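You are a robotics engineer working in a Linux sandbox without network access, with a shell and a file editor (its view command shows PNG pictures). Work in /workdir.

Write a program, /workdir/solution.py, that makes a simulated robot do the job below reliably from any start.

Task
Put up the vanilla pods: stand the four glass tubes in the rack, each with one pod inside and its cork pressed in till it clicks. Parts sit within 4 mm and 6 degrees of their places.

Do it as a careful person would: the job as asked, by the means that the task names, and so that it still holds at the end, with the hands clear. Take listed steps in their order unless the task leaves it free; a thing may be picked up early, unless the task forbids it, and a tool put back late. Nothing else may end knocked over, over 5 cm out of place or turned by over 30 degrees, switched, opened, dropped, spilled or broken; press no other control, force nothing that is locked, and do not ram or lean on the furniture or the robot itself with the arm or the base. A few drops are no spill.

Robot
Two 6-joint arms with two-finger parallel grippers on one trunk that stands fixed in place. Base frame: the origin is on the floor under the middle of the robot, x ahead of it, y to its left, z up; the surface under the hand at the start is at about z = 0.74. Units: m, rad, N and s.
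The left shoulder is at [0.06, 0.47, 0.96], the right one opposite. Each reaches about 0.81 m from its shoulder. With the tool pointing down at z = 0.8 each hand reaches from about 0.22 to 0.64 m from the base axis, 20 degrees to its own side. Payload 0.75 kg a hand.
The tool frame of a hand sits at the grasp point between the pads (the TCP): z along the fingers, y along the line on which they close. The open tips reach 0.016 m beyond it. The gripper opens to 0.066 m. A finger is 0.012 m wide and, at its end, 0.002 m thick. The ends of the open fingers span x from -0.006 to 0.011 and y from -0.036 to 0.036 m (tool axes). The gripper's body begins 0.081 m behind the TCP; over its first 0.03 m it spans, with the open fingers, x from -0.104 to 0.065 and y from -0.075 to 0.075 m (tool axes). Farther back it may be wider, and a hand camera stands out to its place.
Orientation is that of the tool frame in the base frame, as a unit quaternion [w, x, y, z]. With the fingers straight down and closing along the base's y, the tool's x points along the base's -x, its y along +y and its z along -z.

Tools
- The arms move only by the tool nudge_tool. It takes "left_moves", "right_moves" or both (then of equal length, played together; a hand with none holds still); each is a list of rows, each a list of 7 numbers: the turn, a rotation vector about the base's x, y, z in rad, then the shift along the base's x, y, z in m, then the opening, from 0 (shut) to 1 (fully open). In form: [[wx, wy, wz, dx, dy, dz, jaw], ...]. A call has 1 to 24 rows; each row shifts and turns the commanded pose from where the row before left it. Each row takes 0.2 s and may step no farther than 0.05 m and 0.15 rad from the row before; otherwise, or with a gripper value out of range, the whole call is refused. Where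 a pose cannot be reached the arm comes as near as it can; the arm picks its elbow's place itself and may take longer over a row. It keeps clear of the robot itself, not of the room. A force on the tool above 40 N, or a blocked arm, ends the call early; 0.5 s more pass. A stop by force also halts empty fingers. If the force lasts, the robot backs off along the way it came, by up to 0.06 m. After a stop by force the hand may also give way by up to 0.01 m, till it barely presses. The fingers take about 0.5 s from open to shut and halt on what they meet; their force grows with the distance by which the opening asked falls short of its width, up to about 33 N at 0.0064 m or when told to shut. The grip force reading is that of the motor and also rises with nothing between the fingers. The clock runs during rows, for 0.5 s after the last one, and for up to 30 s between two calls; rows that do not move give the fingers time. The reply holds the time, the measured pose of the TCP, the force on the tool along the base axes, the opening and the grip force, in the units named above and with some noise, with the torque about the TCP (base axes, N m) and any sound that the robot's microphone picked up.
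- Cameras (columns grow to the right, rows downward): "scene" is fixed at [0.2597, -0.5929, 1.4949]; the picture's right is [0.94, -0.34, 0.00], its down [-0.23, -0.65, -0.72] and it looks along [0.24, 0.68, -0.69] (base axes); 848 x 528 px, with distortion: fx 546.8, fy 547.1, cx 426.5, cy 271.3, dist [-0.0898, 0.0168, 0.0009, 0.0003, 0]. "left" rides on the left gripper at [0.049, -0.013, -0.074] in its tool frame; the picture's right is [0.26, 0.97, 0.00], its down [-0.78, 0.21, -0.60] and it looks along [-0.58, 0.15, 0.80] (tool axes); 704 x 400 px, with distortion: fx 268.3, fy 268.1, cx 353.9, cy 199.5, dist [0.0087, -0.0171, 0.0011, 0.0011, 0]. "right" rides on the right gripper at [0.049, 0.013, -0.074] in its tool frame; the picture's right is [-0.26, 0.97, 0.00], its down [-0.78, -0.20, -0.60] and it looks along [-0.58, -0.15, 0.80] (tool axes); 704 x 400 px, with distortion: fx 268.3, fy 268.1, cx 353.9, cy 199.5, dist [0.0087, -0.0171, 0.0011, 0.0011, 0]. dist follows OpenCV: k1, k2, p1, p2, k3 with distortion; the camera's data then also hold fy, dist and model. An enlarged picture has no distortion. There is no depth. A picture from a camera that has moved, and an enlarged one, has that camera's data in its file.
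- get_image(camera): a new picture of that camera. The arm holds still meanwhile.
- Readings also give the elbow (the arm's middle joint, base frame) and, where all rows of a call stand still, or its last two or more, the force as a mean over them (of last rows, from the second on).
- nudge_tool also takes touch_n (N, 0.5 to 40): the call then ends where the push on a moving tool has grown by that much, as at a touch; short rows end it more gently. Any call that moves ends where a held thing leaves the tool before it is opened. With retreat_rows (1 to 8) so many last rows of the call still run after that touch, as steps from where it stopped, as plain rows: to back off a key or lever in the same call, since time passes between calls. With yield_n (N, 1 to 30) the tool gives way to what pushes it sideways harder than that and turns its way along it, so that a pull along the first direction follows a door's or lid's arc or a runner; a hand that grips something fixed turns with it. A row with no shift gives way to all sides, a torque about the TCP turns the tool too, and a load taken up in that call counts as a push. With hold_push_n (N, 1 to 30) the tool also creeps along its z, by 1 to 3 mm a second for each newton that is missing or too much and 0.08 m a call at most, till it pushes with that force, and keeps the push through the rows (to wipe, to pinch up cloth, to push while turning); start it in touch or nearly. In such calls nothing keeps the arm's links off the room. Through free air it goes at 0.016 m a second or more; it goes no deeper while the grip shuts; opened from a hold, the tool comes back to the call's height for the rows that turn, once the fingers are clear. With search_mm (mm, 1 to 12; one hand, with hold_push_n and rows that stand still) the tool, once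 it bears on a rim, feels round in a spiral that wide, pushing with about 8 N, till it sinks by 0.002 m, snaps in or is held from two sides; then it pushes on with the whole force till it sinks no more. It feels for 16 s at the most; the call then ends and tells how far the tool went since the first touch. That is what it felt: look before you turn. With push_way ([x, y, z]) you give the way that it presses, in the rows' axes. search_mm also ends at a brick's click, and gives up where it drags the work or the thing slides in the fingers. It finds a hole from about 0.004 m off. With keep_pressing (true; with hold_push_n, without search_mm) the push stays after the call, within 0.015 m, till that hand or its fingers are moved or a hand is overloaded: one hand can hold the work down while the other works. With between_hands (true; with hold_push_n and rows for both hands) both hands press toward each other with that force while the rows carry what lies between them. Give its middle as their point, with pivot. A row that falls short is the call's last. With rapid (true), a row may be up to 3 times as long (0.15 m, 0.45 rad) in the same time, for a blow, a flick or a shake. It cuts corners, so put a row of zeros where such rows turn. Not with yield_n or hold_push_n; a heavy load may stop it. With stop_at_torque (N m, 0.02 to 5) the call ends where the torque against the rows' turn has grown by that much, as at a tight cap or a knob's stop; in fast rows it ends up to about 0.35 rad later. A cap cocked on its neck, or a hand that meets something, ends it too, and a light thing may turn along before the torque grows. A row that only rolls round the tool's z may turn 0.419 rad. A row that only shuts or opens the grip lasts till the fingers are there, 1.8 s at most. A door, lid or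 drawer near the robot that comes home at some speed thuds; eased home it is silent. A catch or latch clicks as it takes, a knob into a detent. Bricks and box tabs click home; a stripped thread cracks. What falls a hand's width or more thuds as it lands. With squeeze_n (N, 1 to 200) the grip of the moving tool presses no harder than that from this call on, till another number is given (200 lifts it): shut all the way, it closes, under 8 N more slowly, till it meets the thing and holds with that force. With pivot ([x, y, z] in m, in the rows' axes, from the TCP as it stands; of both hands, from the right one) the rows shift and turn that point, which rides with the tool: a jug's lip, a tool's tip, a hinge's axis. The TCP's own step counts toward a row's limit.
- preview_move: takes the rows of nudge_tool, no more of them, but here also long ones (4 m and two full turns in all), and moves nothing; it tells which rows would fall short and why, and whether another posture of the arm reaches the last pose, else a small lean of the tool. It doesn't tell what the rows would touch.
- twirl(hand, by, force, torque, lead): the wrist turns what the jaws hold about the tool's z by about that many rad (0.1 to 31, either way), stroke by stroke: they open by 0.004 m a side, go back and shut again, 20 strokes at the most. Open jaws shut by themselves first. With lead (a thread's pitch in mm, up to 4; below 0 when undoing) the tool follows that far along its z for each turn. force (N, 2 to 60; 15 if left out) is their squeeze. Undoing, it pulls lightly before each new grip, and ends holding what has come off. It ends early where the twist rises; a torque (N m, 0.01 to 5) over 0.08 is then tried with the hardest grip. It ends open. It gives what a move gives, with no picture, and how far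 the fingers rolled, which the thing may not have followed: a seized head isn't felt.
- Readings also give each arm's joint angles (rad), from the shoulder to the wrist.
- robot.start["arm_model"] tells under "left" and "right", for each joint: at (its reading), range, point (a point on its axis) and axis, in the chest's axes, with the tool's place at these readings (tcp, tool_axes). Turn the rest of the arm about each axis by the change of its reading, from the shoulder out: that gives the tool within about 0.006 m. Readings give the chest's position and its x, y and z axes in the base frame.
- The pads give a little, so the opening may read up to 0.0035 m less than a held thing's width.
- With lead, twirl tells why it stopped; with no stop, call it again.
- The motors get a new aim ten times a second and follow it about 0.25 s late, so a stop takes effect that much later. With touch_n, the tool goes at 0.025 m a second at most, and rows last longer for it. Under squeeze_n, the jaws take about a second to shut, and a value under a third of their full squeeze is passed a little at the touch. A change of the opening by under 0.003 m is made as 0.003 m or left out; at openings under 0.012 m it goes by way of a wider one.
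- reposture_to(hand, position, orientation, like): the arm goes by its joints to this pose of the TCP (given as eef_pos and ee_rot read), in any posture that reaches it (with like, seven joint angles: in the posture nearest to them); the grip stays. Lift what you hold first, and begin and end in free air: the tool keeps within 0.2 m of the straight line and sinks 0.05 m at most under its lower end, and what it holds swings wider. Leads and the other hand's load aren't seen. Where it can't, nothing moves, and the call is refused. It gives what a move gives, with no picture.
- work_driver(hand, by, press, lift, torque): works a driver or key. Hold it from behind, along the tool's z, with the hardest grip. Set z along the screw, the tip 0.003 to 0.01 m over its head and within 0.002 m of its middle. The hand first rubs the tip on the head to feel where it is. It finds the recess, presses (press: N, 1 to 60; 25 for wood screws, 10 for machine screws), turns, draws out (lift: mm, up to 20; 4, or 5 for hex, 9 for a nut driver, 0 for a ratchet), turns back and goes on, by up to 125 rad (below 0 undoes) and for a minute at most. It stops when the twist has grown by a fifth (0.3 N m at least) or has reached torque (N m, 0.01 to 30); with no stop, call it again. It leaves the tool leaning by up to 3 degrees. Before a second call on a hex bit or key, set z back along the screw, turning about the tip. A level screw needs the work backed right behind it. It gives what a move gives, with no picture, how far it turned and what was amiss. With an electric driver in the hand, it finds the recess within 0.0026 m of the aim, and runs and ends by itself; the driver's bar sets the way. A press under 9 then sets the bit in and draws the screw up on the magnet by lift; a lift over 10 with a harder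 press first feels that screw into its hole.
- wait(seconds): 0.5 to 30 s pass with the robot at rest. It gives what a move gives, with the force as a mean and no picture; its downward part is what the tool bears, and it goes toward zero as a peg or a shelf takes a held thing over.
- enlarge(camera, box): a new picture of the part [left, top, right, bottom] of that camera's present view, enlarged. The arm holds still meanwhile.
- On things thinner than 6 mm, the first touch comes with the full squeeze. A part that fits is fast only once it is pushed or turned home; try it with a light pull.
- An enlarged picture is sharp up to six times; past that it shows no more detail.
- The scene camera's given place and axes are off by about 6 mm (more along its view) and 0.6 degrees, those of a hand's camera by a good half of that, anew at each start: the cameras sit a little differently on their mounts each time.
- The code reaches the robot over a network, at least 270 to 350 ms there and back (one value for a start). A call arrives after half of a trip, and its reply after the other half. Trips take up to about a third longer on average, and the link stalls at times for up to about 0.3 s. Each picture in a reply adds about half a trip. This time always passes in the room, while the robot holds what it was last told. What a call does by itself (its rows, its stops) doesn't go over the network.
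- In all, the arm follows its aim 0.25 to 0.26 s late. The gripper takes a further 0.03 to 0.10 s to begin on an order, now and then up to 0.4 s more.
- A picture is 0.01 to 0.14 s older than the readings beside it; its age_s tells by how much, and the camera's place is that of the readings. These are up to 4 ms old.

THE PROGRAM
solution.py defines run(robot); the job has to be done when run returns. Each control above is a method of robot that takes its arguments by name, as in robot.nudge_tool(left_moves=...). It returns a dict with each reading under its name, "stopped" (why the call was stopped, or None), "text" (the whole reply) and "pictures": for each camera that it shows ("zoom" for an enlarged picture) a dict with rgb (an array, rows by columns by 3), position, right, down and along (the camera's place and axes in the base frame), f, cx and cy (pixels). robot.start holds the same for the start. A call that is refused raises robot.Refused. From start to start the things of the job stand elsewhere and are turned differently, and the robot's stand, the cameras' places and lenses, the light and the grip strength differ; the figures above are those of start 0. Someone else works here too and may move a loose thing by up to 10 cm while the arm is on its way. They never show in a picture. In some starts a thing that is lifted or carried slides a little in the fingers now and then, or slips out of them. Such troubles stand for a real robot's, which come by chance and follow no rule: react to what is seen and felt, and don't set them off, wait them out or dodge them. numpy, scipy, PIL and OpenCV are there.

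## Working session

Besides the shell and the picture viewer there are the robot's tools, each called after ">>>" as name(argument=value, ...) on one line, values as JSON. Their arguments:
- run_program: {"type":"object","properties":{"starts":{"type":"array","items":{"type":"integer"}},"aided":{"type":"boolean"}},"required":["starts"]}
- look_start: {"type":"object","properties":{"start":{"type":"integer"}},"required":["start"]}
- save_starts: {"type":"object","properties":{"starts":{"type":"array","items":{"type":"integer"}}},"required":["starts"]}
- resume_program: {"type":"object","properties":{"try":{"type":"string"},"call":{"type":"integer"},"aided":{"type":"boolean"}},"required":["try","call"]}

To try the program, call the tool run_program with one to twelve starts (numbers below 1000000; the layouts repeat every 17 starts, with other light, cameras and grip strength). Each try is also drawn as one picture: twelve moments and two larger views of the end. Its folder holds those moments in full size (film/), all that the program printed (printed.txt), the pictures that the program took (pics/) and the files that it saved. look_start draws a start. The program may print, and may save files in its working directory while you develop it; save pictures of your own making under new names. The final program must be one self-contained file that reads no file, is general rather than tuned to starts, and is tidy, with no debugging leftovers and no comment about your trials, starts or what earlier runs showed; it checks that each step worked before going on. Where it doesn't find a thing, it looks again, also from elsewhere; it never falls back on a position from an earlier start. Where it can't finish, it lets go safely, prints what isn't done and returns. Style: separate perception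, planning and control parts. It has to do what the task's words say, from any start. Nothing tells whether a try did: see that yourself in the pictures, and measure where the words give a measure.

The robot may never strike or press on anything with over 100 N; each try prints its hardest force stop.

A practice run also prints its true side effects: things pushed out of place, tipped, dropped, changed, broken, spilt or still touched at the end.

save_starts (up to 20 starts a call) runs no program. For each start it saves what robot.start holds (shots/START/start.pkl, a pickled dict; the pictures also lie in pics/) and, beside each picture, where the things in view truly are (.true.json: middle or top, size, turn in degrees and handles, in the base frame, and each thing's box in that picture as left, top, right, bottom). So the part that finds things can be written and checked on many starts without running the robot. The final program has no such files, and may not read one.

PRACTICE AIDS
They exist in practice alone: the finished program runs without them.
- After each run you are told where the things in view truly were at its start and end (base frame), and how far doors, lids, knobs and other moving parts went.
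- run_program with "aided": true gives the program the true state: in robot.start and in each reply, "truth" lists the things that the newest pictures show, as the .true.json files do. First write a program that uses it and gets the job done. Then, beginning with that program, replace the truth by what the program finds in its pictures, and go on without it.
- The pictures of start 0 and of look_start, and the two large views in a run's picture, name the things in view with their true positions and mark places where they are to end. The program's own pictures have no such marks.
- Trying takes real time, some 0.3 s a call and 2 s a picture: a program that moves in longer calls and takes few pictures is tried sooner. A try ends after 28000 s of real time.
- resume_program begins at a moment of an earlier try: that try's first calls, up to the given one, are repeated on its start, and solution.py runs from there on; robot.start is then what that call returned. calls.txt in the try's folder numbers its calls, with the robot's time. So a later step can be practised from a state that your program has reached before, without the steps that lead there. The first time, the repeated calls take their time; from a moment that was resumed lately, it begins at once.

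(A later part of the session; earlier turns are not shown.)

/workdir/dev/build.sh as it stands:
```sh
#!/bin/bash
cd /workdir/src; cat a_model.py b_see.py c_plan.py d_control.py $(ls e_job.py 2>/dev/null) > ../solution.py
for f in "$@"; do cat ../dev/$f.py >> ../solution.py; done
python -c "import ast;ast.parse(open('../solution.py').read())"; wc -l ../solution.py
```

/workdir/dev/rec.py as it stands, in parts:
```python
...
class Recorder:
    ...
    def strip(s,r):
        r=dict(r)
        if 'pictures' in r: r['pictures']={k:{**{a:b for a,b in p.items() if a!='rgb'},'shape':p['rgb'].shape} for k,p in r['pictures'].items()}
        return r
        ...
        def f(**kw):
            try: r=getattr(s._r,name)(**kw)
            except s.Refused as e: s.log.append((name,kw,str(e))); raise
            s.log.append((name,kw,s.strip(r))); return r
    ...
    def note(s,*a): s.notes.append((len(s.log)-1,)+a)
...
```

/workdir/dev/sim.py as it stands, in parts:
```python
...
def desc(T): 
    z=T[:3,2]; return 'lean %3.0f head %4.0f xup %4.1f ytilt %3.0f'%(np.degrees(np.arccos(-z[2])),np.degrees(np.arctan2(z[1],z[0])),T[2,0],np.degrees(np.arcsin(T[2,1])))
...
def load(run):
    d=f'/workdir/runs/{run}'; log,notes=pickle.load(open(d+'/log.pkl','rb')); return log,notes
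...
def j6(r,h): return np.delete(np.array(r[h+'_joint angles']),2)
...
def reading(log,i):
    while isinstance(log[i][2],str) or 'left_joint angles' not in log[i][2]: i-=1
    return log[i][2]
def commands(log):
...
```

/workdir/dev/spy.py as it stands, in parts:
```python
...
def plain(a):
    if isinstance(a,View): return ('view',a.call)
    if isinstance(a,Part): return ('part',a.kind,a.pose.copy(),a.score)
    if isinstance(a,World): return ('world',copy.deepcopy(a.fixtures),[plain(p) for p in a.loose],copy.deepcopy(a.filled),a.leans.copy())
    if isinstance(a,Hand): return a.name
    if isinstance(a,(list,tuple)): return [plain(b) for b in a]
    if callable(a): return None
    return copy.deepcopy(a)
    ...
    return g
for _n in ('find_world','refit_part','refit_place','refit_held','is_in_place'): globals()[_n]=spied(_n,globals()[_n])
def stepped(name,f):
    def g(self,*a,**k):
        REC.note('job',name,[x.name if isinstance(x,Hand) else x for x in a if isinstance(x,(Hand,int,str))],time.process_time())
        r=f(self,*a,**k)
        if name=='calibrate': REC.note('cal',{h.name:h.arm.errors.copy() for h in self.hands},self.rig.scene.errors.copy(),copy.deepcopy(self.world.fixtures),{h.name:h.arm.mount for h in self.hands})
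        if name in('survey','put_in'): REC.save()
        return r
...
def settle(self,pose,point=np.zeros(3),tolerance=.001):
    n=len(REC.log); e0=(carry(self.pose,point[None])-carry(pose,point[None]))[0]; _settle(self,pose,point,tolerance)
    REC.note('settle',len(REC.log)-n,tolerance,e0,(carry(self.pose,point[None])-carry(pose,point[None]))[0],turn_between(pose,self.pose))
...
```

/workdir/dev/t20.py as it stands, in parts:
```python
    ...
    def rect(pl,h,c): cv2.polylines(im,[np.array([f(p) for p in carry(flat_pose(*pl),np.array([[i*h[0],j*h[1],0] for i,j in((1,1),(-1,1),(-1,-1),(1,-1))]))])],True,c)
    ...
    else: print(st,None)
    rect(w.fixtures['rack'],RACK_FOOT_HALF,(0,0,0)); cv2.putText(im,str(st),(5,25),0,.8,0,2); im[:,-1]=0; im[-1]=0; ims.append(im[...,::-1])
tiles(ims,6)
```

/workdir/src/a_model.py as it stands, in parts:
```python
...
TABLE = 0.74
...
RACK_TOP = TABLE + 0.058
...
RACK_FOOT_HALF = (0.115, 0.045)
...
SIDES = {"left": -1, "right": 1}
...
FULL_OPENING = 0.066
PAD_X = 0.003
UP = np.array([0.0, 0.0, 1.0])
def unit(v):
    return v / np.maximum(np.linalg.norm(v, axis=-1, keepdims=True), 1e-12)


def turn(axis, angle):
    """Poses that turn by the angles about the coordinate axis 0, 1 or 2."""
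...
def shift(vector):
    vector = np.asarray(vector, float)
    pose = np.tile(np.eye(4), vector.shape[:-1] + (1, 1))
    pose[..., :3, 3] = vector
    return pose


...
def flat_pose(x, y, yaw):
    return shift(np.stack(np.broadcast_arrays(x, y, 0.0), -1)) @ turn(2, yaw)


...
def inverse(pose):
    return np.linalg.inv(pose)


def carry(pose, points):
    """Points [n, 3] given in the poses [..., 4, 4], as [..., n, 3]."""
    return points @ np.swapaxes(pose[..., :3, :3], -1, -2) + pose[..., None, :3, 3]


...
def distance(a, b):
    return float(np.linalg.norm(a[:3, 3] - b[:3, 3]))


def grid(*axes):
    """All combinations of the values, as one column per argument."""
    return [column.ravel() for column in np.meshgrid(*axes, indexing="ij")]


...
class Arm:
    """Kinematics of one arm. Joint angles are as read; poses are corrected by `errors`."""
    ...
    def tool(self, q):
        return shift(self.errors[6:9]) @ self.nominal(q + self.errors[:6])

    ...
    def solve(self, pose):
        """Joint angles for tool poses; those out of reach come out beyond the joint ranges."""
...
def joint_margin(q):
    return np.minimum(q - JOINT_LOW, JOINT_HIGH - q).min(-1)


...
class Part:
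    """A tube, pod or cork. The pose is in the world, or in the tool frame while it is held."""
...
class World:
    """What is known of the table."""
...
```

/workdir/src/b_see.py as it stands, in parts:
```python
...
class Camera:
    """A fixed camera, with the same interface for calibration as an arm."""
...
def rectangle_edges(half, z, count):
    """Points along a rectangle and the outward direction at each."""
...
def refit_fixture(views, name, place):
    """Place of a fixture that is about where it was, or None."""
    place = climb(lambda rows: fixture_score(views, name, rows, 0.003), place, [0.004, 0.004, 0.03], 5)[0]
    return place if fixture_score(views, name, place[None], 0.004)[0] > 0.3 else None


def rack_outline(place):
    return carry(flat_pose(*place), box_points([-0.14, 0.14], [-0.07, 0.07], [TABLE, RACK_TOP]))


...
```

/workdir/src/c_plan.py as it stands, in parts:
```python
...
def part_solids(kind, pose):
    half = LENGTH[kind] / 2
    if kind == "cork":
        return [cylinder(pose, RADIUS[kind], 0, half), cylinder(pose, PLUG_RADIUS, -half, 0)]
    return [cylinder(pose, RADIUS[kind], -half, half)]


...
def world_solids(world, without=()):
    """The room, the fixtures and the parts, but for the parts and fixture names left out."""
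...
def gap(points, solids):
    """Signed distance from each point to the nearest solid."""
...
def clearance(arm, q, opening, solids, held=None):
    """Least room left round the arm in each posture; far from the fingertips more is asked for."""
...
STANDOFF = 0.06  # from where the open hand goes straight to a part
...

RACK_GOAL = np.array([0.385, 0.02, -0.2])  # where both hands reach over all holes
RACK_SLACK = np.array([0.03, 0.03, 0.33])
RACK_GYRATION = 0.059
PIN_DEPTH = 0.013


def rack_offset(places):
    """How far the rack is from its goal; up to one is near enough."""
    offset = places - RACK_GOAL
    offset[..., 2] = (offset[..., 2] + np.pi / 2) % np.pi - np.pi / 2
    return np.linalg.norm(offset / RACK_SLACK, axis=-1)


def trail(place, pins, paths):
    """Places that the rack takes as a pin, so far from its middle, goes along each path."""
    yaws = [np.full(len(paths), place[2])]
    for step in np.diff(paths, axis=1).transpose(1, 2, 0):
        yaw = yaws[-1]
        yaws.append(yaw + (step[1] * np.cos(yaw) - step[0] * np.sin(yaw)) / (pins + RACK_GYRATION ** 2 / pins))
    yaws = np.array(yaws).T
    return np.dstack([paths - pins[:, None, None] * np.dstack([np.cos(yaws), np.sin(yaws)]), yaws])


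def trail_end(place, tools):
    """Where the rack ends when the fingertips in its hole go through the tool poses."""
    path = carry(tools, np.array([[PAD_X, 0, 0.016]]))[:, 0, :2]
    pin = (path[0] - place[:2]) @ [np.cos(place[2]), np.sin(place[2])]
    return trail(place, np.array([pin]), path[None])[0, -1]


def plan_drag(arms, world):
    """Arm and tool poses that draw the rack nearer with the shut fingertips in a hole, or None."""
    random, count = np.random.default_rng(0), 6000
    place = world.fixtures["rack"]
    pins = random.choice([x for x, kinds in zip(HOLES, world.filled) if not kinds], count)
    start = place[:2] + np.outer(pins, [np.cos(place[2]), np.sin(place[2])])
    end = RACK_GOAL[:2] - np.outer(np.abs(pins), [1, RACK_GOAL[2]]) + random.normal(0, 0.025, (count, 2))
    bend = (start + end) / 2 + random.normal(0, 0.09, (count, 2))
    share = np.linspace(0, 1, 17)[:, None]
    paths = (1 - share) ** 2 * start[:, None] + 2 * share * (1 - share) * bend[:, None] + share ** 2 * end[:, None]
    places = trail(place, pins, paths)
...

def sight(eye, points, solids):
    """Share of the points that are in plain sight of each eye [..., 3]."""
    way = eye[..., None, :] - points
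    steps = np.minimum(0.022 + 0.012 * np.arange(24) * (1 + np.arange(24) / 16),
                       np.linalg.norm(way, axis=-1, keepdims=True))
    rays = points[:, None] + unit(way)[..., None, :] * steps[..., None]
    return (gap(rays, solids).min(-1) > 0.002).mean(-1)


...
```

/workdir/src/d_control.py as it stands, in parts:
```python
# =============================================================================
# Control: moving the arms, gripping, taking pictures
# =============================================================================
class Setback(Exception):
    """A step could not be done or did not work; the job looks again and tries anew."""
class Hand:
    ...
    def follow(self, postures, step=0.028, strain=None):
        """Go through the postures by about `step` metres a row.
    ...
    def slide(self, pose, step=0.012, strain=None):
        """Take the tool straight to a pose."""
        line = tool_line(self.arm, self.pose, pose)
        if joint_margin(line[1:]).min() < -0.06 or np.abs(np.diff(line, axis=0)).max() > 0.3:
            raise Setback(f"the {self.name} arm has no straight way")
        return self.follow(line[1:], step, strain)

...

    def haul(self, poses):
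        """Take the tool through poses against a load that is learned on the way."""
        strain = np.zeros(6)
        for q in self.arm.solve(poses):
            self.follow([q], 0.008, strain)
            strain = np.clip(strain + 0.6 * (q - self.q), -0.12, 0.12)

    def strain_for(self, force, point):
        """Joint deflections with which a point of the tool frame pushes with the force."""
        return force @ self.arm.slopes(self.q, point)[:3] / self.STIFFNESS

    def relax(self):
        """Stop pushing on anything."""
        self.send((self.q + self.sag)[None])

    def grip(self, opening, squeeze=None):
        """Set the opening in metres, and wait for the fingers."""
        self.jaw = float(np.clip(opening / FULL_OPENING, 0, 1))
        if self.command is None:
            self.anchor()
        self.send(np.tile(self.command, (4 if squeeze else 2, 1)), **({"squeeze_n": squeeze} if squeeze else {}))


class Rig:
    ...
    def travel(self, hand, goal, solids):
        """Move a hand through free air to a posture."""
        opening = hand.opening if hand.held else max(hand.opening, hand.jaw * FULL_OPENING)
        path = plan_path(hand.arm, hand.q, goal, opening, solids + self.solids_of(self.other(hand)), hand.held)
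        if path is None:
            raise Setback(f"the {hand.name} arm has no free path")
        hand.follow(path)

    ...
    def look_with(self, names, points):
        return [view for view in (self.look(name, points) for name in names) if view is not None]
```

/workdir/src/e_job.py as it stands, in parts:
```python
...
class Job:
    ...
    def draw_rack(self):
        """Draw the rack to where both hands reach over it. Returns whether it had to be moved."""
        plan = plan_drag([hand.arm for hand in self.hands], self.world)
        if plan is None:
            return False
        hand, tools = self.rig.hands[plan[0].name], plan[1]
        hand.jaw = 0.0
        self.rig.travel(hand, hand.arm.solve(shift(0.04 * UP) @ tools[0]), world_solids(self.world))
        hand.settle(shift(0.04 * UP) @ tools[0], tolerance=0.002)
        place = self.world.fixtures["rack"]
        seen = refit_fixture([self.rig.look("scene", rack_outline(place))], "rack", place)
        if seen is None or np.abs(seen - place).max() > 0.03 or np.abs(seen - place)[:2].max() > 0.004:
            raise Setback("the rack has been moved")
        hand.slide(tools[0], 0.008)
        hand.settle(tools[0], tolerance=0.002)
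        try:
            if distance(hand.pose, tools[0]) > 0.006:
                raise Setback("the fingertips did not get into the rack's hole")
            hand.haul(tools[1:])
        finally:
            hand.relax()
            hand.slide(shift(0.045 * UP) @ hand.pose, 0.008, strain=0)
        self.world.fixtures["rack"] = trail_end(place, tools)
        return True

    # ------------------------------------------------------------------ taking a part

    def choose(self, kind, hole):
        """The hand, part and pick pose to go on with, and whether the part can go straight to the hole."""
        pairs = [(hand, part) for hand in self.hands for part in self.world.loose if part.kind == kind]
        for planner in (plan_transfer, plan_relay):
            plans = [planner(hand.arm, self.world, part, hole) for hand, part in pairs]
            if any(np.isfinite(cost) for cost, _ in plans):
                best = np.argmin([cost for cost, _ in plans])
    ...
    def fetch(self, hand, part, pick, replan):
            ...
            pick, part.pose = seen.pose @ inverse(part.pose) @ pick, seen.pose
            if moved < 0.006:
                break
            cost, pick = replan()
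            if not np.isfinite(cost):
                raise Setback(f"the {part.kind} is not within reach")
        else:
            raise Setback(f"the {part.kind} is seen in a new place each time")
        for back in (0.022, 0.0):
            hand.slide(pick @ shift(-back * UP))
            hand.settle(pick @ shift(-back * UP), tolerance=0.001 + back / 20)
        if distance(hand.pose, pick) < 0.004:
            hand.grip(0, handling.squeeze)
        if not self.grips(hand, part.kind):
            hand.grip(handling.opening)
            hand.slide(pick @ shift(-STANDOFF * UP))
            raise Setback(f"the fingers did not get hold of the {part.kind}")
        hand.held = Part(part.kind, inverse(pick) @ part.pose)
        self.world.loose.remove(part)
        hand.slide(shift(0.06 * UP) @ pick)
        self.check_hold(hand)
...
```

```bash
cd /workdir/dev; cat > show.py <<'EOF'
from sim import *
def cal(run):
    log,notes=load(run); c=[n for n in notes if n[1]=='cal'][0]; arms={n:Arm(n) for n in SIDES}; sc=Camera(); sc.errors=c[3]
    for n in arms: arms[n].errors=c[2][n]; arms[n].mount=c[5][n]
    return log,notes,arms,sc
if __name__=='__main__':
    run=sys.argv[1]; log,notes,arms,sc=cal(run); C=commands(log); a,b=int(sys.argv[2]),int(sys.argv[3])
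    for i in range(a,min(b,len(log))):
        name,kw,r=log[i]
        if name=='nudge_tool' and not isinstance(r,str):
            h='left' if 'left_moves' in kw else 'right'; q=j6(r,h); T=arms[h].tool(q)
            extra=[l for l in r['text'].split('\n') if not l.startswith(('t:','left','right','chest'))]
            print(i,'%.0f'%r['t'],h[0],len(kw[h+'_moves']),(T[:3,3]*1e3).round(1),'lag',((C[i][h]-q)*1e3).round().astype(int),'F',np.round(r[h+'_ft_force']).astype(int),'w%.1f'%(r[h+'_gripper_width']*1e3),' '.join(extra)[:90])
        else: print(i,name,kw.get('camera',''))
        for n in notes:
            if n[0]==i and n[1]=='job': print('   >',n[2],n[3])
            if n[0]==i and n[1]=='settle': print('   settle',n[2],(n[4]*1e3).round(1),(n[5]*1e3).round(1),np.degrees(n[6]).round(1))
EOF
python show.py 012_start9 62 80; python show.py 012_start0 64 80
```

```text
62 enlarge scene
63 enlarge scene
64 enlarge scene
65 enlarge scene
   > draw_rack []
66 162 l 13 [ 525.6  313.1 1024.9] lag [  0 -11 -12  -1  -4   0] F [-12   4  -4] w0.0 
67 166 l 13 [596.6 133.4 833.8] lag [ -3 -30   7   0  -7   3] F [ 6 -4  1] w0.0 
68 167 l 4 [599.3 136.4 843.5] lag [  0 -22  11  -1 -14   3] F [-22  14   0] w0.0 
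   settle 1 [-3.  -3.7 -7.4] [-0.3 -0.7  2.3] [0.6 0.7 0.1]
69 enlarge scene
70 171 l 9 [599.1 138.1 799.6] lag [  1 -25   9   0 -14   3] F [ 3 -1  2] w0.0 
   settle 0 [-0.5  1.  -1.6] [-0.5  1.  -1.6] [0.2 0.3 0.1]
71 173 l 6 [594.5 140.6 802.6] lag [ 15 -22   4   5  18  -7] F [ 27 -16  -2] w0.0 
72 175 l 7 [580.2 143.7 805.5] lag [ 33 -16   6   7   9  -1] F [ 4  2 -1] w0.0 
73 177 l 7 [568.6 144.6 807.2] lag [ 56 -10   7  13   6   3] F [4 6 2] w0.0 
74 179 l 8 [561.5 143.8 808.1] lag [ 86 -11  23  24   8   4] F [27 -6  4] w0.0 
75 182 l 9 [544.5 141.  808.2] lag [114  -1  17  28  10   7] F [10 10  7] w0.0 
76 184 l 9 [526.2 130.1 809. ] lag [131   8  17  35   9   9] F [ 2 -1  0] w0.0 stops so far: 1 stopped in row 9 (left hand): the arm was blocked (hand on something outsi
77 reposture_to 
78 187 l 1 [526.1 130.1 808.5] lag [  1 -23   5   0  -8   4] F [ 9 -7  0] w0.0 stops so far: 1
79 189 l 9 [523.1 131.9 845. ] lag [  1 -32  -5  -3  -6   3] F [ 8 -5 -2] w0.0 stops so far: 1
64 enlarge scene
65 enlarge scene
   > draw_rack []
66 175 l 22 [475.6 196.3 834.5] lag [ -3 -21  -5   4  -1   0] F [-9  5 -2] w0.0 
67 176 l 4 [476.2 197.  836.4] lag [ -2 -24  -3   0  -5  -1] F [ 7 -4 -1] w0.0 
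68 178 l 4 [477.7 196.7 838. ] lag [ -1 -26  -3  -2  -1   3] F [11 -7 -1] w0.0 
   settle 2 [-2.5 -0.7 -6.8] [-0.4 -0.2 -3.2] [ 0.3 -0.1 -0. ]
69 enlarge scene
70 181 l 8 [479.4 196.3 805.4] lag [  0 -16  -1  -2  -4   4] F [-6  5 -1] w0.0 
71 183 l 4 [478.7 197.1 801.9] lag [  0 -18  -2   1  -3   4] F [ 5 -3  0] w0.0 
   settle 1 [ 1.3 -0.7  4.1] [0.6 0.1 0.6] [ 0.1 -0.1 -0.2]
72 186 l 9 [477.  182.9 802.6] lag [ 53  -8 -16  17 -21  -2] F [-14  19   9] w0.0 
73 189 l 12 [473.5 141.  803.7] lag [ 91 -10  -5  23 -18  -2] F [-7 21  6] w0.0 
74 192 l 12 [470.6 118.9 804.3] lag [151   2 -22  37  -8  -2] F [ 8 -9 -1] w0.0 stops so far: 1 stopped in row 9 (left hand): the arm was blocked (hand on something outsi
75 reposture_to 
76 194 l 1 [471.5 119.3 804.2] lag [  1 -19  -3   2   1  -2] F [ 7 -6  0] w0.0 stops so far: 1
77 196 l 9 [469.2 121.1 842.5] lag [  0 -27 -10  -2  -2   6] F [ 2 -1 -5] w0.0 stops so far: 1
```

```bash
cd /workdir/runs/012_start9; ls . film; python -c "
import cv2,glob,numpy as np
fs=sorted(glob.glob('film/*.png')); print(fs[-4:],cv2.imread(fs[-1]).shape)
a=[cv2.imread(f) for f in sorted(glob.glob('film/*.png'))[-3:]]; h=min(x.shape[0] for x in a); cv2.imwrite('/workdir/tmp/a.png',np.hstack([cv2.resize(x,None,fx=400/x.shape[0],fy=400/x.shape[0]) for x in a]))"
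```

```text
.:
calls.txt
film
film.png
log.pkl
pics
printed.txt
solution.py

film:
00_0s.png
01_13s.png
02_29s.png
03_51s.png
04_65s.png
05_78s.png
06_96s.png
07_111s.png
08_129s.png
09_154s.png
10_173s.png
11_189s.png
['film/08_129s.png', 'film/09_154s.png', 'film/10_173s.png', 'film/11_189s.png'] (400, 640, 3)
```

View /workdir/tmp/a.png

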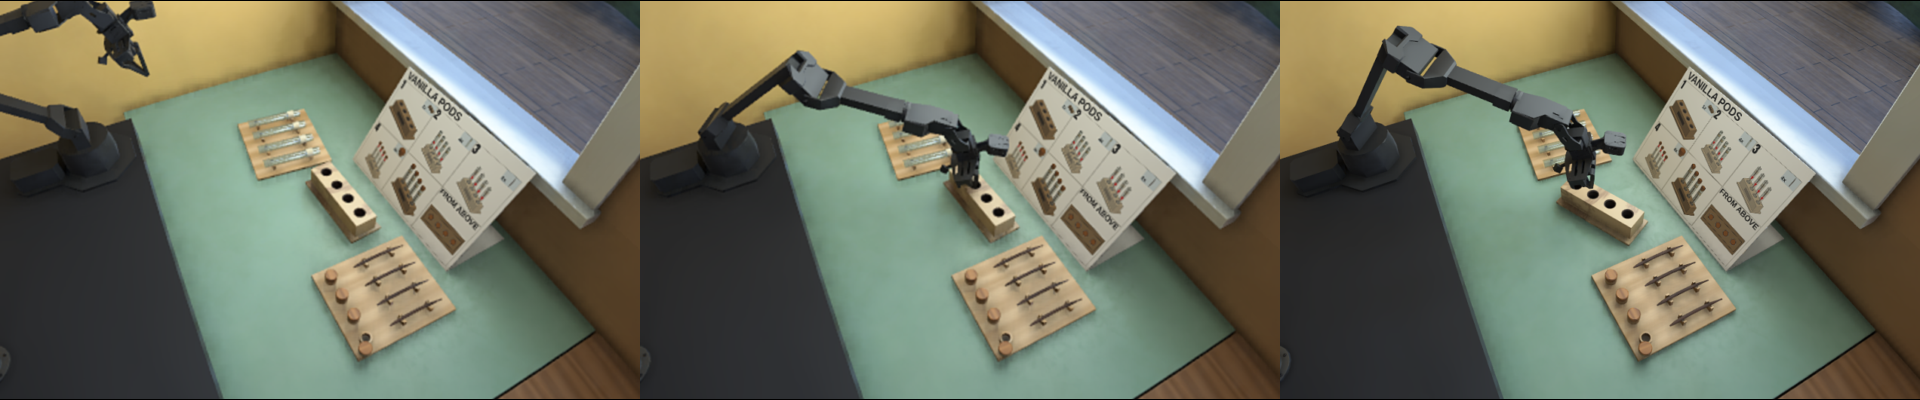

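```bash
cd /workdir/src; python - <<'EOF'
s=open('d_control.py').read()
a=s.index('    def haul('); b=s.index('    def strain_for(')
s=s[:a]+'''    def haul(self, poses):
        """Take the tool through poses against a level drag that is learned on the way."""
        pull = np.zeros(3)
        for pose in poses:
            behind = (pose - self.pose)[:3, 3] * [1, 1, 0]
            strain = self.strain_for(np.linalg.norm(pull) * unit(behind), np.zeros(3))
            self.follow([self.arm.solve(pose)], 0.008, strain)
            pull = min(8.0, max(0.0, np.linalg.norm(pull) + 150 * (pose - self.pose)[:3, 3] @ unit(behind))) * unit(behind)

'''+s[b:]
open('d_control.py','w').write(s)
EOF
cd ../dev; python - <<'EOF'
s=open('spy.py').read()
s=s.replace("        r=f(self,*a,**k)\n        if name=='calibrate'","        if name in('choose','draw_rack','survey'): REC.note('state',name,plain(self.world))\n        r=f(self,*a,**k)\n        if name=='calibrate'")
open('spy.py','w').write(s)
EOF
cat > mkres.py <<'EOF'
# usage: mkres.py name run:call ... ; writes res.py that restores the job's state, picked by the reading of t
from sim import *
import base64,zlib
S={}
for a in sys.argv[1:]:
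    run,call=a.split(':'); call=int(call); log,notes=load(run)
    st=[n for n in notes if n[0]<=call and n[1]=='state']; w=st[-1][3] if st else [n for n in notes if n[0]<=call and n[1]=='see' and n[2]=='find_world'][-1][4]
    G=[n[2] for n in notes if n[1]=='G']
    S[tuple(reading(log,call)['left_joint angles'])]=dict(start={**reading(log,call),'pictures':log[0][2]['pictures'],'truth':None},cal=[n for n in notes if n[1]=='cal'][0][2:],world=w,G=G[0] if G else np.eye(4))
open('res.py','w').write('''

# ---- dev: resume
import base64,zlib,pickle
_S=pickle.loads(zlib.decompress(base64.b64decode(%r)))
_init=Job.__init__
def init(self,robot):
    global G,_s
    q=robot.start.get('left_joint angles'); _s=min(_S.items(),key=lambda e:np.abs(np.subtract(e[0],q)).max())[1] if q is not None else list(_S.values())[0]
    for p in _s['start']['pictures'].values(): p['rgb']=np.zeros(p['shape'],np.uint8)
    robot.start=_s['start']; robot.log[0]=('start',{},robot.strip(robot.start)); _init(self,robot); G=_s['G']; REC.note('G',G)
def cal(self):
    c=_s['cal']; self.rig.scene.errors=c[1]; w=_s['world']
    for h in self.hands: h.arm.errors=c[0][h.name]; h.arm.mount=c[3][h.name]; h.jaw=h.opening/FULL_OPENING
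    self.world=World(w[1],[Part(*p[1:]) for p in w[2]],w[3],w[4])
Job.__init__=init; Job.calibrate=cal
'''%base64.b64encode(zlib.compress(pickle.dumps(S))))
EOF
python mkres.py 012_start9:60 012_start0:60 2>&1 | tail -1;  python mkres.py 012_start9:65 012_start0:65; sed -n 58,68p ../runs/012_start9/calls.txt | cut -c1-100; ./build.sh aid res spy rec
```

```text
IndexError: list index out of range
58 142.0 s enlarge
59 145.8 s nudge_tool
60 149.4 s nudge_tool
61 153.8 s enlarge
62 154.3 s enlarge
63 154.8 s enlarge
64 155.3 s enlarge
65 155.8 s enlarge
66 162.3 s nudge_tool
67 165.8 s nudge_tool
68 167.4 s nudge_tool
1529 ../solution.py
```

>>> resume_program(try="012_start9", call=65, aided=true)

```text
start 9: the program ran to its end; ended at 214 s after 29 calls; force stops 0; side effects: none; picture: runs/013_start9/film.png
truly, at the start (base frame, m): tube rack middle [0.606, 0.114, 0.769], turned 94.0 degrees; glass tube middle [0.573, 0.492, 0.767], turned 84.0 degrees; glass tube middle [0.567, 0.436, 0.767], turned 84.0 degrees; glass tube middle [0.56, 0.372, 0.767], turned 84.0 degrees; glass tube middle [0.553, 0.313, 0.767], turned 84.0 degrees; whole vanilla pod middle [0.603, -0.071, 0.764], turned 90.0 degrees; whole vanilla pod middle [0.603, -0.123, 0.764], turned 90.0 degrees; whole vanilla pod middle [0.603, -0.175, 0.764], turned 90.0 degrees; whole vanilla pod middle [0.603, -0.227, 0.764], turned 90.0 degrees; cork middle [0.478, -0.072, 0.763], turned -90.0 degrees; cork middle [0.478, -0.124, 0.763], turned -90.0 degrees; cork middle [0.478, -0.176, 0.763], turned -90.0 degrees; cork middle [0.463, -0.249, 0.762], turned -4.0 degrees; pod board middle [0.568, -0.15, 0.753], turned -90.0 degrees; tube board middle [0.563, 0.404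, 0.751], turned -96.0 degrees
truly, at the end (base frame, m): tube rack middle [0.471, 0.08, 0.769], turned 154.0 degrees; glass tube middle [0.573, 0.492, 0.767], turned 84.0 degrees; glass tube middle [0.567, 0.436, 0.767], turned 84.0 degrees; glass tube middle [0.56, 0.372, 0.767], turned 84.0 degrees; glass tube middle [0.553, 0.313, 0.767], turned 84.0 degrees; whole vanilla pod middle [0.603, -0.071, 0.764], turned 90.0 degrees; whole vanilla pod middle [0.603, -0.123, 0.764], turned 90.0 degrees; whole vanilla pod middle [0.603, -0.175, 0.764], turned 90.0 degrees; whole vanilla pod middle [0.603, -0.227, 0.764], turned 90.0 degrees; cork middle [0.478, -0.072, 0.763], turned -90.0 degrees; cork middle [0.478, -0.124, 0.763], turned -90.0 degrees; cork middle [0.478, -0.176, 0.763], turned -90.0 degrees; cork middle [0.463, -0.249, 0.762], turned -4.0 degrees; pod board middle [0.568, -0.15, 0.753], turned -90.0 degrees; tube board middle [0.563, 0.404, 0.751], turned -96.0 degrees; vanilla leaflet middle [0.819, 0.043, 0.873], turned -88.0 degrees
Traceback (most recent call last):
  File "solution.py", line 1527, in run
    try: _run(REC)
         ~~~~^^^^^
  File "solution.py", line 1400, in run
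    while rack_offset(job.world.fixtures["rack"]) > 1 and job.draw_rack():
                                                          ~~~~~~~~~~~~~^^
  File "solution.py", line 1493, in g
    r=f(self,*a,**k)
  File "solution.py", line 1209, in draw_rack
    hand.haul(tools[1:])
    ~~~~~~~~~^^^^^^^^^^^
  File "solution.py", line 1056, in haul
    self.follow([self.arm.solve(pose)], 0.008, strain)
    ~~~~~~~~~~~^^^^^^^^^^^^^^^^^^^^^^^^^^^^^^^^^^^^^^^
  File "solution.py", line 1020, in follow
    text = self.send(np.array(commands + commands[-1:] * 2 + [reached + offset]))
  File "solution.py", line 997, in send
    raise Setback(f"the {self.name} arm stopped: {reply['stopped'] or 'out of reach'}")
<run_path>.Setback: the left arm stopped: stopped in row 7 (left hand): the arm was blocked (hand on something outside); the commanded pose is now the measured one
```

```bash
cd /workdir/dev; python show.py 013_start9 7 40
```

```text
7 167 l 14 [ 523.6  315.3 1030.7] lag [ -1  -5 -15   1  -8  -3] F [-11   5  -4] w0.0 
8 170 l 13 [597.7 135.3 839.6] lag [ -3 -30   6   4 -10  -5] F [-16  10  -2] w0.0 
9 172 l 4 [600.2 135.6 846.8] lag [ -2 -27  19   2 -17   0] F [ 8 -5  2] w0.0 
10 174 l 4 [597.7 137.2 836.5] lag [ -2 -26  -6   3   3   2] F [ 0  1 -2] w0.0 
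11 175 l 4 [598.2 137.1 840.9] lag [ -2 -26   1   4  -6   3] F [ 7 -5  2] w0.0 
   settle 3 [-0.9 -1.6 -1.6] [-0.4  0.2 -0.3] [ 0.8  0.2 -0. ]
12 enlarge scene
13 178 l 8 [598.7 136.9 802.8] lag [  0 -25   6  -3 -11   4] F [-10   6  -1] w0.0 
   settle 0 [0.1 0.  1.6] [0.1 0.  1.6] [-0.2  0.2  0. ]
14 180 l 6 [592.2 140.4 803.8] lag [ 13 -20  -4   5  18  -3] F [ 25 -14  -4] w0.0 
15 182 l 7 [584.8 142.1 807.1] lag [ 35 -24  16  13  13  -3] F [12 -2 -3] w0.0 
16 185 l 8 [571.4 140.8 810.8] lag [ 61 -13  13  21  13  -2] F [9 2 1] w0.0 
17 187 l 8 [555.4 137.2 810.1] lag [ 88 -11  11  24   9   4] F [12  6  1] w0.0 
18 190 l 8 [537.4 131.1 810.2] lag [92 -4 -2 26 14  9] F [17  3  6] w0.0 
19 192 l 8 [527.2 127.8 810.9] lag [101  -8   6  25  13   7] F [11  7  2] w0.0 
20 194 l 8 [518.  125.4 811.3] lag [111 -11  13  28  13  12] F [24 -2  4] w0.0 
21 197 l 9 [492.8 112.  809.9] lag [90 -7  4 28  2  3] F [ 4 13  6] w0.0 
22 200 l 8 [487.2 110.7 811. ] lag [110  -9   8  24  11  18] F [14  6  3] w0.0 
23 202 l 9 [464.4  96.3 811. ] lag [90 -4 -1 29 12  9] F [16  2  6] w0.0 
24 204 l 8 [460.9  98.1 810.7] lag [118  -8   7  26   7  14] F [17  6  4] w0.0 
25 207 l 10 [445.4  87.  810.4] lag [113 -12  13  36  -1   7] F [18  2  4] w0.0 
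26 210 l 9 [441.9  85.6 810.7] lag [140 -13  13  33   7  15] F [-4  3  2] w0.0 stops so far: 1 stopped in row 7 (left hand): the arm was blocked (hand on something outsi
27 reposture_to 
28 212 l 1 [442.6  87.2 810.1] lag [  1 -26   2   4  -8  -2] F [ 4 -4 -2] w0.0 stops so far: 1
29 214 l 9 [439.8  89.1 851.6] lag [ -1 -24 -10  -4  -3   5] F [-2  3 -4] w0.0 stops so far: 1
```

```bash
cd /workdir/src; python - <<'EOF'
s=open('c_plan.py').read()
a=s.index('RACK_GOAL ='); b=s.index('def sight(')
s=s[:a]+'''RACK_GOAL = np.array([0.385, 0.02, -0.2])  # where both hands reach over all holes
RACK_SLACK = np.array([0.03, 0.03, 0.33])
RACK_GYRATION = 0.059


def rack_offset(places):
    """How far the rack is from its goal; up to one is near enough."""
    offset = places - RACK_GOAL
    offset[..., 2] = (offset[..., 2] + np.pi / 2) % np.pi - np.pi / 2
    return np.linalg.norm(offset / RACK_SLACK, axis=-1)


def trail(place, handles, paths):
    """Places that the rack takes of itself when a point of its long axis is drawn along each path."""
    yaws = [np.full(len(paths), place[2])]
    for step in np.diff(paths, axis=1).transpose(1, 2, 0):
        across = step[1] * np.cos(yaws[-1]) - step[0] * np.sin(yaws[-1])
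        yaws.append(yaws[-1] + across * handles / (handles ** 2 + RACK_GYRATION ** 2))
    yaws = np.array(yaws).T
    return np.dstack([paths - handles[:, None, None] * np.dstack([np.cos(yaws), np.sin(yaws)]), yaws])


def drag_routes(world, count=6000):
    """Handles, rack places and costs of ways to slide the rack toward its goal, the best first."""
    random, place = np.random.default_rng(0), world.fixtures["rack"]
    handles = random.choice([-0.092, -0.06, -0.03, -0.012, 0.0, 0.012, 0.03, 0.06, 0.092], count)
    start = place[:2] + np.outer(handles, [np.cos(place[2]), np.sin(place[2])])
    end = (RACK_GOAL[:2] + np.outer(handles * random.choice([-1, 1], count), [1, RACK_GOAL[2]])
           + random.normal(0, 0.025, (count, 2)))
    bend = (start + end) / 2 + random.normal(0, 0.3, (count, 2)) * np.linalg.norm(end - start, axis=1)[:, None]
    share = np.linspace(0, 1, 13)[:, None]
    paths = (1 - share) ** 2 * start[:, None] + 2 * share * (1 - share) * bend[:, None] + share ** 2 * end[:, None]
    places = trail(place, handles, paths)
    length = np.linalg.norm(np.diff(paths, axis=1), axis=2).sum(1)
    cost = rack_offset(places[:, -1]) ** 2 + 2 * length + 0.3 * np.abs(np.diff(places[..., 2])).sum(1)
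    live = np.concatenate([np.flatnonzero(handles == handle)[np.argsort(cost[handles == handle])[:180]]
                           for handle in np.unique(handles)])
    outline = carry(flat_pose(*places[live].transpose(2, 0, 1)), rectangle_edges(RACK_FOOT_HALF, TABLE + 0.006, 7)[0])
    fixed = world_solids(World(world.fixtures), ["rack"])[1:]
    parts = [solid for part in world.loose for solid in part_solids(part.kind, part.pose)]
    for solids, weight in ((fixed, 10.0), (parts, 0.5)):
        room = gap(outline, solids).min(-1)
        cost[live] += weight * np.clip((np.minimum(room[:, :1], 0.015) - room) / 0.015, 0, 2).max(1) ** 2
    best = [k for handle in np.unique(handles)
            for k in sorted(live[handles[live] == handle], key=cost.__getitem__)[:8]]
    return [(handles[k], places[k], cost[k]) for k in sorted(best, key=cost.__getitem__)]


def plan_drag(arms, world):
    """Arm, rack places and tool poses that slide the rack nearer, gripped across its block; or None."""
    lean, flip = grid(np.radians(np.arange(-70, 71, 10)), (0, np.pi))
    best, lowest = None, rack_offset(world.fixtures["rack"]) ** 2 + 0.5
    around = world_solids(World(world.fixtures, world.loose), ["rack"])
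    own = world_solids(World({"rack": world.fixtures["rack"]}, [], world.filled))
    for (handle, places, cost), arm in itertools.product(drag_routes(world), arms):
        if cost > lowest:
            break
        grips = (shift([handle, 0, RACK_TOP - 0.014]) @ turn(1, np.pi - lean) @ turn(2, flip)
                 @ shift([-PAD_X, 0, -0.008]))
        tools = flat_pose(*places.T) @ grips[:, None]
        q = arm.solve(np.concatenate([tools, tools[:, [0, -1]] @ shift(-STANDOFF * UP)], 1))
        margin = joint_margin(q).min(1)
        total = cost + 0.3 * lean ** 2 + np.exp(-np.abs(margin) / 0.1)
        total[(margin < 0.04) | (np.abs(np.diff(q[:, :-2], axis=1)).max((1, 2)) > 0.5)] = np.inf
        for k in np.argsort(total)[:4]:
            if (total[k] < lowest and clearance(arm, q[k], FULL_OPENING, around).min() > 0.008
                    and clearance(arm, q[k, [0, -2]], FULL_OPENING, own).min() > -0.003):
                best, lowest = (arm, places, tools[k]), total[k]
    return best


'''+s[b:]
open('c_plan.py','w').write(s)
s=open('e_job.py').read()
a=s.index('        hand, tools = self.rig.hands[plan[0].name]'); b=s.index('    # ------------------------------------------------------------------ taking a part')
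s=s[:a]+'''        arm, places, tools = plan
        hand = self.rig.hands[arm.name]
        hand.jaw = 1.0
        self.rig.travel(hand, arm.solve(tools[0] @ shift(-STANDOFF * UP)), world_solids(self.world))
        seen = refit_fixture(self.rig.look_with(("scene", hand.name), rack_outline(places[0])), "rack", places[0])
        if seen is None or np.abs((seen - places[0]) * [1, 1, 0.1]).max() > 0.005:
            raise Setback("the rack is not where it was seen")
        try:
            if not self.reach_in(hand, flat_pose(*seen) @ inverse(flat_pose(*places[0])) @ tools[0]):
                raise Setback("the fingers did not get round the rack")
            hand.grip(0, 33)
            if hand.opening < 0.05:
                raise Setback("the fingers did not get hold of the rack")
            hand.haul(shift(0.002 * UP) @ tools[1:])
        finally:
            hand.relax()
            hand.grip(FULL_OPENING)
            hand.slide(hand.pose @ shift(-STANDOFF * UP), strain=0)
        self.world.fixtures["rack"] = places[-1]
        return True

    @staticmethod
    def reach_in(hand, pick):
        """Bring the open fingers round a thing. Returns whether they got there."""
        hand.slide(pick @ shift(-0.028 * UP))
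        hand.settle(pick @ shift(-0.028 * UP), tolerance=0.0015)
        hand.slide(pick, 0.008, strain=0)
        if distance(hand.pose, pick) > 0.008:
            return False
        hand.settle(pick)
        return distance(hand.pose, pick) < 0.004

'''+s[b:]
s=s.replace('''        for back in (0.022, 0.0):
            hand.slide(pick @ shift(-back * UP))
            hand.settle(pick @ shift(-back * UP), tolerance=0.001 + back / 20)
        if distance(hand.pose, pick) < 0.004:
''','''        if self.reach_in(hand, pick):
''')
open('e_job.py','w').write(s)
EOF
cd ../dev; python - <<'EOF'
s=open('t20.py').read()
a=s.index('    if r:'); b=s.index("    rect(w.fixtures['rack']")
s=s[:a]+'''    p0=w.fixtures['rack']
    for k in range(3):
        if not r: print(st,None); break
        arm,P,tools=r
        for p in P[::2]: rect(p,RACK_FOOT_HALF,(200,200,200))
        rect(P[-1],RACK_FOOT_HALF,(0,150,0)); cv2.polylines(im,[np.array([f(p) for p in tools[:,:3,3]])],False,(255,0,0))
        print(st,k,arm.name,desc(tools[0]),'off %.2f'%rack_offset(P[-1]),P[-1].round(3),'%.1fs'%(time.time()-t))
        if rack_offset(P[-1])<1: break
        w.fixtures['rack']=P[-1]; r=plan_drag(arms,w)
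    w.fixtures['rack']=p0
'''+s[b:]
open('t20.py','w').write(s)
EOF
python t20.py; ./build.sh aid res spy rec
```

```text
0 0 left lean  10 head   -4 xup  0.2 ytilt   0 off 0.52 [0.387 0.03  3.072] 0.4s
1 0 right lean  30 head   39 xup -0.5 ytilt  -0 off 0.59 [ 0.381  0.026 -3.161] 0.5s
2 0 left lean  30 head  -16 xup -0.5 ytilt   0 off 0.15 [ 0.382  0.02  -0.239] 0.5s
3 None
4 0 right lean  30 head   27 xup -0.5 ytilt  -0 off 0.27 [ 0.386  0.02  -3.252] 0.4s
5 0 right lean  20 head   35 xup -0.3 ytilt  -0 off 0.45 [ 0.396  0.023 -3.272] 0.4s
6 0 right lean  30 head   32 xup -0.5 ytilt   0 off 0.54 [ 0.391  0.015 -0.04 ] 0.5s
7 0 left lean  40 head    8 xup -0.6 ytilt   0 off 0.28 [ 0.381  0.019 -0.121] 0.4s
8 0 left lean  20 head  -31 xup -0.3 ytilt   0 off 0.33 [ 0.388  0.026 -0.118] 0.3s
9 0 left lean  30 head  -86 xup -0.5 ytilt  -0 off 0.95 [0.394 0.024 3.236] 0.3s
10 0 left lean  30 head  -62 xup -0.5 ytilt   0 off 0.15 [ 0.384  0.016 -0.191] 0.4s
11 0 left lean  20 head  -50 xup -0.3 ytilt  -0 off 0.14 [0.387 0.022 2.908] 0.3s
12 0 left lean  20 head  -98 xup -0.3 ytilt   0 off 0.03 [ 0.385  0.02  -0.193] 0.4s
13 0 left lean  40 head    5 xup -0.6 ytilt   0 off 0.22 [ 0.385  0.019 -0.127] 0.5s
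14 0 left lean  10 head   13 xup -0.2 ytilt  -0 off 2.41 [ 0.368  0.04  -2.6  ] 0.6s
14 1 left lean   0 head -149 xup  0.0 ytilt   0 off 1.65 [ 0.362  0.054 -3.039] 1.0s
14 2 left lean   0 head -174 xup -0.0 ytilt   0 off 1.52 [ 0.378  0.055 -3.026] 1.5s
15 0 right lean  30 head   26 xup -0.5 ytilt   0 off 0.76 [ 0.403  0.024 -0.044] 0.7s
16 0 right lean  30 head   61 xup -0.5 ytilt  -0 off 0.20 [ 0.386  0.019 -3.276] 0.4s
1541 ../solution.py
```

View /workdir/tmp/a.png

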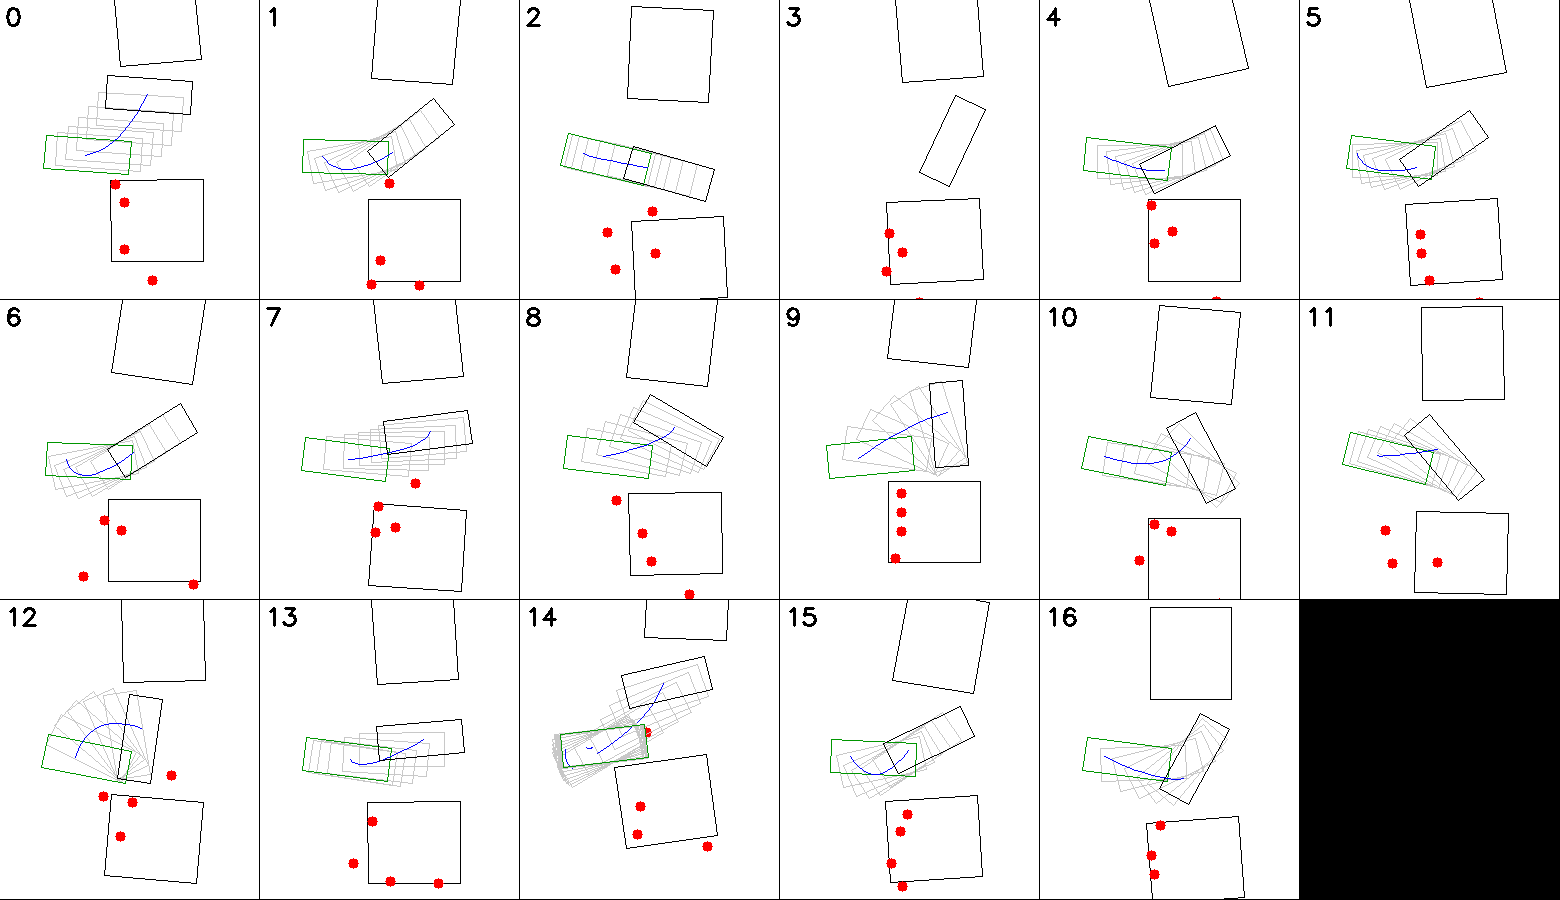

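```bash
cd /workdir/src; python - <<'EOF'
s=open('c_plan.py').read()
a=s.index('def trail('); b=s.index("    outline = carry(flat_pose(*places[live]")
s=s[:a]+'''def trail(place, handles, paths, steering):
    """Places of the rack as a point of its long axis is drawn along each path and steered by so many rad a metre."""
    yaws = [np.full(len(paths), place[2])]
    for step in np.diff(paths, axis=1).transpose(1, 2, 0):
        across = step[1] * np.cos(yaws[-1]) - step[0] * np.sin(yaws[-1])
        yaws.append(yaws[-1] + across * handles / (handles ** 2 + RACK_GYRATION ** 2) + steering * np.hypot(*step))
    yaws = np.array(yaws).T
    return np.dstack([paths - handles[:, None, None] * np.dstack([np.cos(yaws), np.sin(yaws)]), yaws])


def drag_routes(world, count=16000):
    """Handles, rack places and costs of ways to slide the rack toward its goal, the best first."""
    random, place = np.random.default_rng(0), world.fixtures["rack"]
    kinds = np.column_stack(grid([-0.092, -0.06, -0.03, 0.0, 0.03, 0.06, 0.092], [0.5, 1.0]))
    group = random.integers(len(kinds), size=count)
    handles, extent = kinds[group].T
    start = place[:2] + np.outer(handles, [np.cos(place[2]), np.sin(place[2])])
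    goal = RACK_GOAL[:2] + np.outer(handles * random.choice([-1, 1], count), [1, RACK_GOAL[2]])
    end = start + extent[:, None] * (goal - start) + random.normal(0, 0.025, (count, 2))
    bend = (start + end) / 2 + random.normal(0, 0.25, (count, 2)) * np.linalg.norm(end - start, axis=1)[:, None]
    share = np.linspace(0, 1, 13)[:, None]
    paths = (1 - share) ** 2 * start[:, None] + 2 * share * (1 - share) * bend[:, None] + share ** 2 * end[:, None]
    steering = random.uniform(-4, 4, count)
    places = trail(place, handles, paths, steering)
    length = np.linalg.norm(np.diff(paths, axis=1), axis=2).sum(1)
    cost = (rack_offset(places[:, -1]) ** 2 + 2 * length + 0.3 * np.abs(np.diff(places[..., 2])).sum(1)
            + 0.03 * steering ** 2)

    def leading(number):
        return np.concatenate([np.argsort(np.where(group == k, cost, np.inf))[:number] for k in range(len(kinds))])

    live = leading(200)
    cost[np.setdiff1d(np.arange(count), live)] = np.inf
'''+s[b:]
a=s.index("    best = [k for handle in np.unique"); b=s.index('def plan_drag(')
s=s[:a]+'''    return [(handles[k], places[k], cost[k]) for k in sorted(leading(6), key=cost.__getitem__)]


'''+s[b:]
s=s.replace('RACK_GOAL = np.array([0.385, 0.02, -0.2])','RACK_GOAL = np.array([0.385, 0.025, -0.22])').replace('[0.03, 0.03, 0.33]','[0.03, 0.04, 0.28]')
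open('c_plan.py','w').write(s)
EOF
cd ../dev; python t20.py | cut -c1-100; ./build.sh aid res spy rec
```

```text
0 0 left lean  10 head   -4 xup  0.2 ytilt   0 off 0.52 [0.384 0.045 2.965] 0.7s
1 0 right lean  30 head   39 xup -0.5 ytilt  -0 off 0.32 [ 0.39   0.034 -3.316] 0.8s
2 0 left lean  30 head  -16 xup -0.5 ytilt   0 off 0.16 [ 0.387  0.021 -0.247] 0.7s
3 0 right lean  40 head   65 xup -0.6 ytilt   0 off 3.01 [ 0.472  0.023 -0.012] 0.6s
3 1 left lean  10 head   -1 xup  0.2 ytilt   0 off 0.19 [ 0.389  0.02  -0.196] 1.3s
4 0 right lean  10 head   27 xup  0.2 ytilt   0 off 0.30 [ 0.389  0.028 -3.287] 0.5s
5 0 right lean  30 head   35 xup -0.5 ytilt  -0 off 0.44 [ 0.394  0.034 -3.293] 0.6s
6 0 right lean  40 head   32 xup -0.6 ytilt   0 off 0.43 [ 0.395  0.033 -0.259] 0.7s
7 0 left lean  30 head    8 xup -0.5 ytilt   0 off 0.13 [ 0.387  0.025 -0.25 ] 0.6s
8 0 left lean  30 head  -31 xup -0.5 ytilt   0 off 0.28 [ 0.39   0.021 -0.276] 0.6s
9 0 left lean  20 head  -86 xup -0.3 ytilt  -0 off 0.44 [0.384 0.043 2.927] 0.5s
10 0 left lean  30 head  -62 xup -0.5 ytilt   0 off 0.14 [ 0.383  0.028 -0.193] 0.7s
11 0 left lean  20 head  -50 xup -0.3 ytilt  -0 off 0.18 [0.388 0.029 2.954] 0.7s
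12 0 left lean  20 head  -98 xup -0.3 ytilt   0 off 0.36 [ 0.393  0.031 -0.265] 0.5s
13 0 left lean  20 head    5 xup -0.3 ytilt   0 off 0.23 [ 0.379  0.025 -0.193] 0.7s
14 0 left lean  10 head   13 xup  0.2 ytilt   0 off 1.56 [ 0.392  0.067 -3.044] 0.8s
14 1 left lean   0 head -174 xup -0.0 ytilt   0 off 1.36 [ 0.382  0.067 -3.125] 1.5s
14 2 left lean   0 head -179 xup -0.0 ytilt   0 off 1.32 [ 0.384  0.068 -3.147] 3.0s
15 0 right lean  40 head   26 xup -0.6 ytilt   0 off 0.45 [ 0.396  0.035 -0.221] 0.8s
16 0 right lean  30 head   61 xup -0.5 ytilt  -0 off 0.26 [ 0.389  0.016 -3.367] 0.8s
1547 ../solution.py
```

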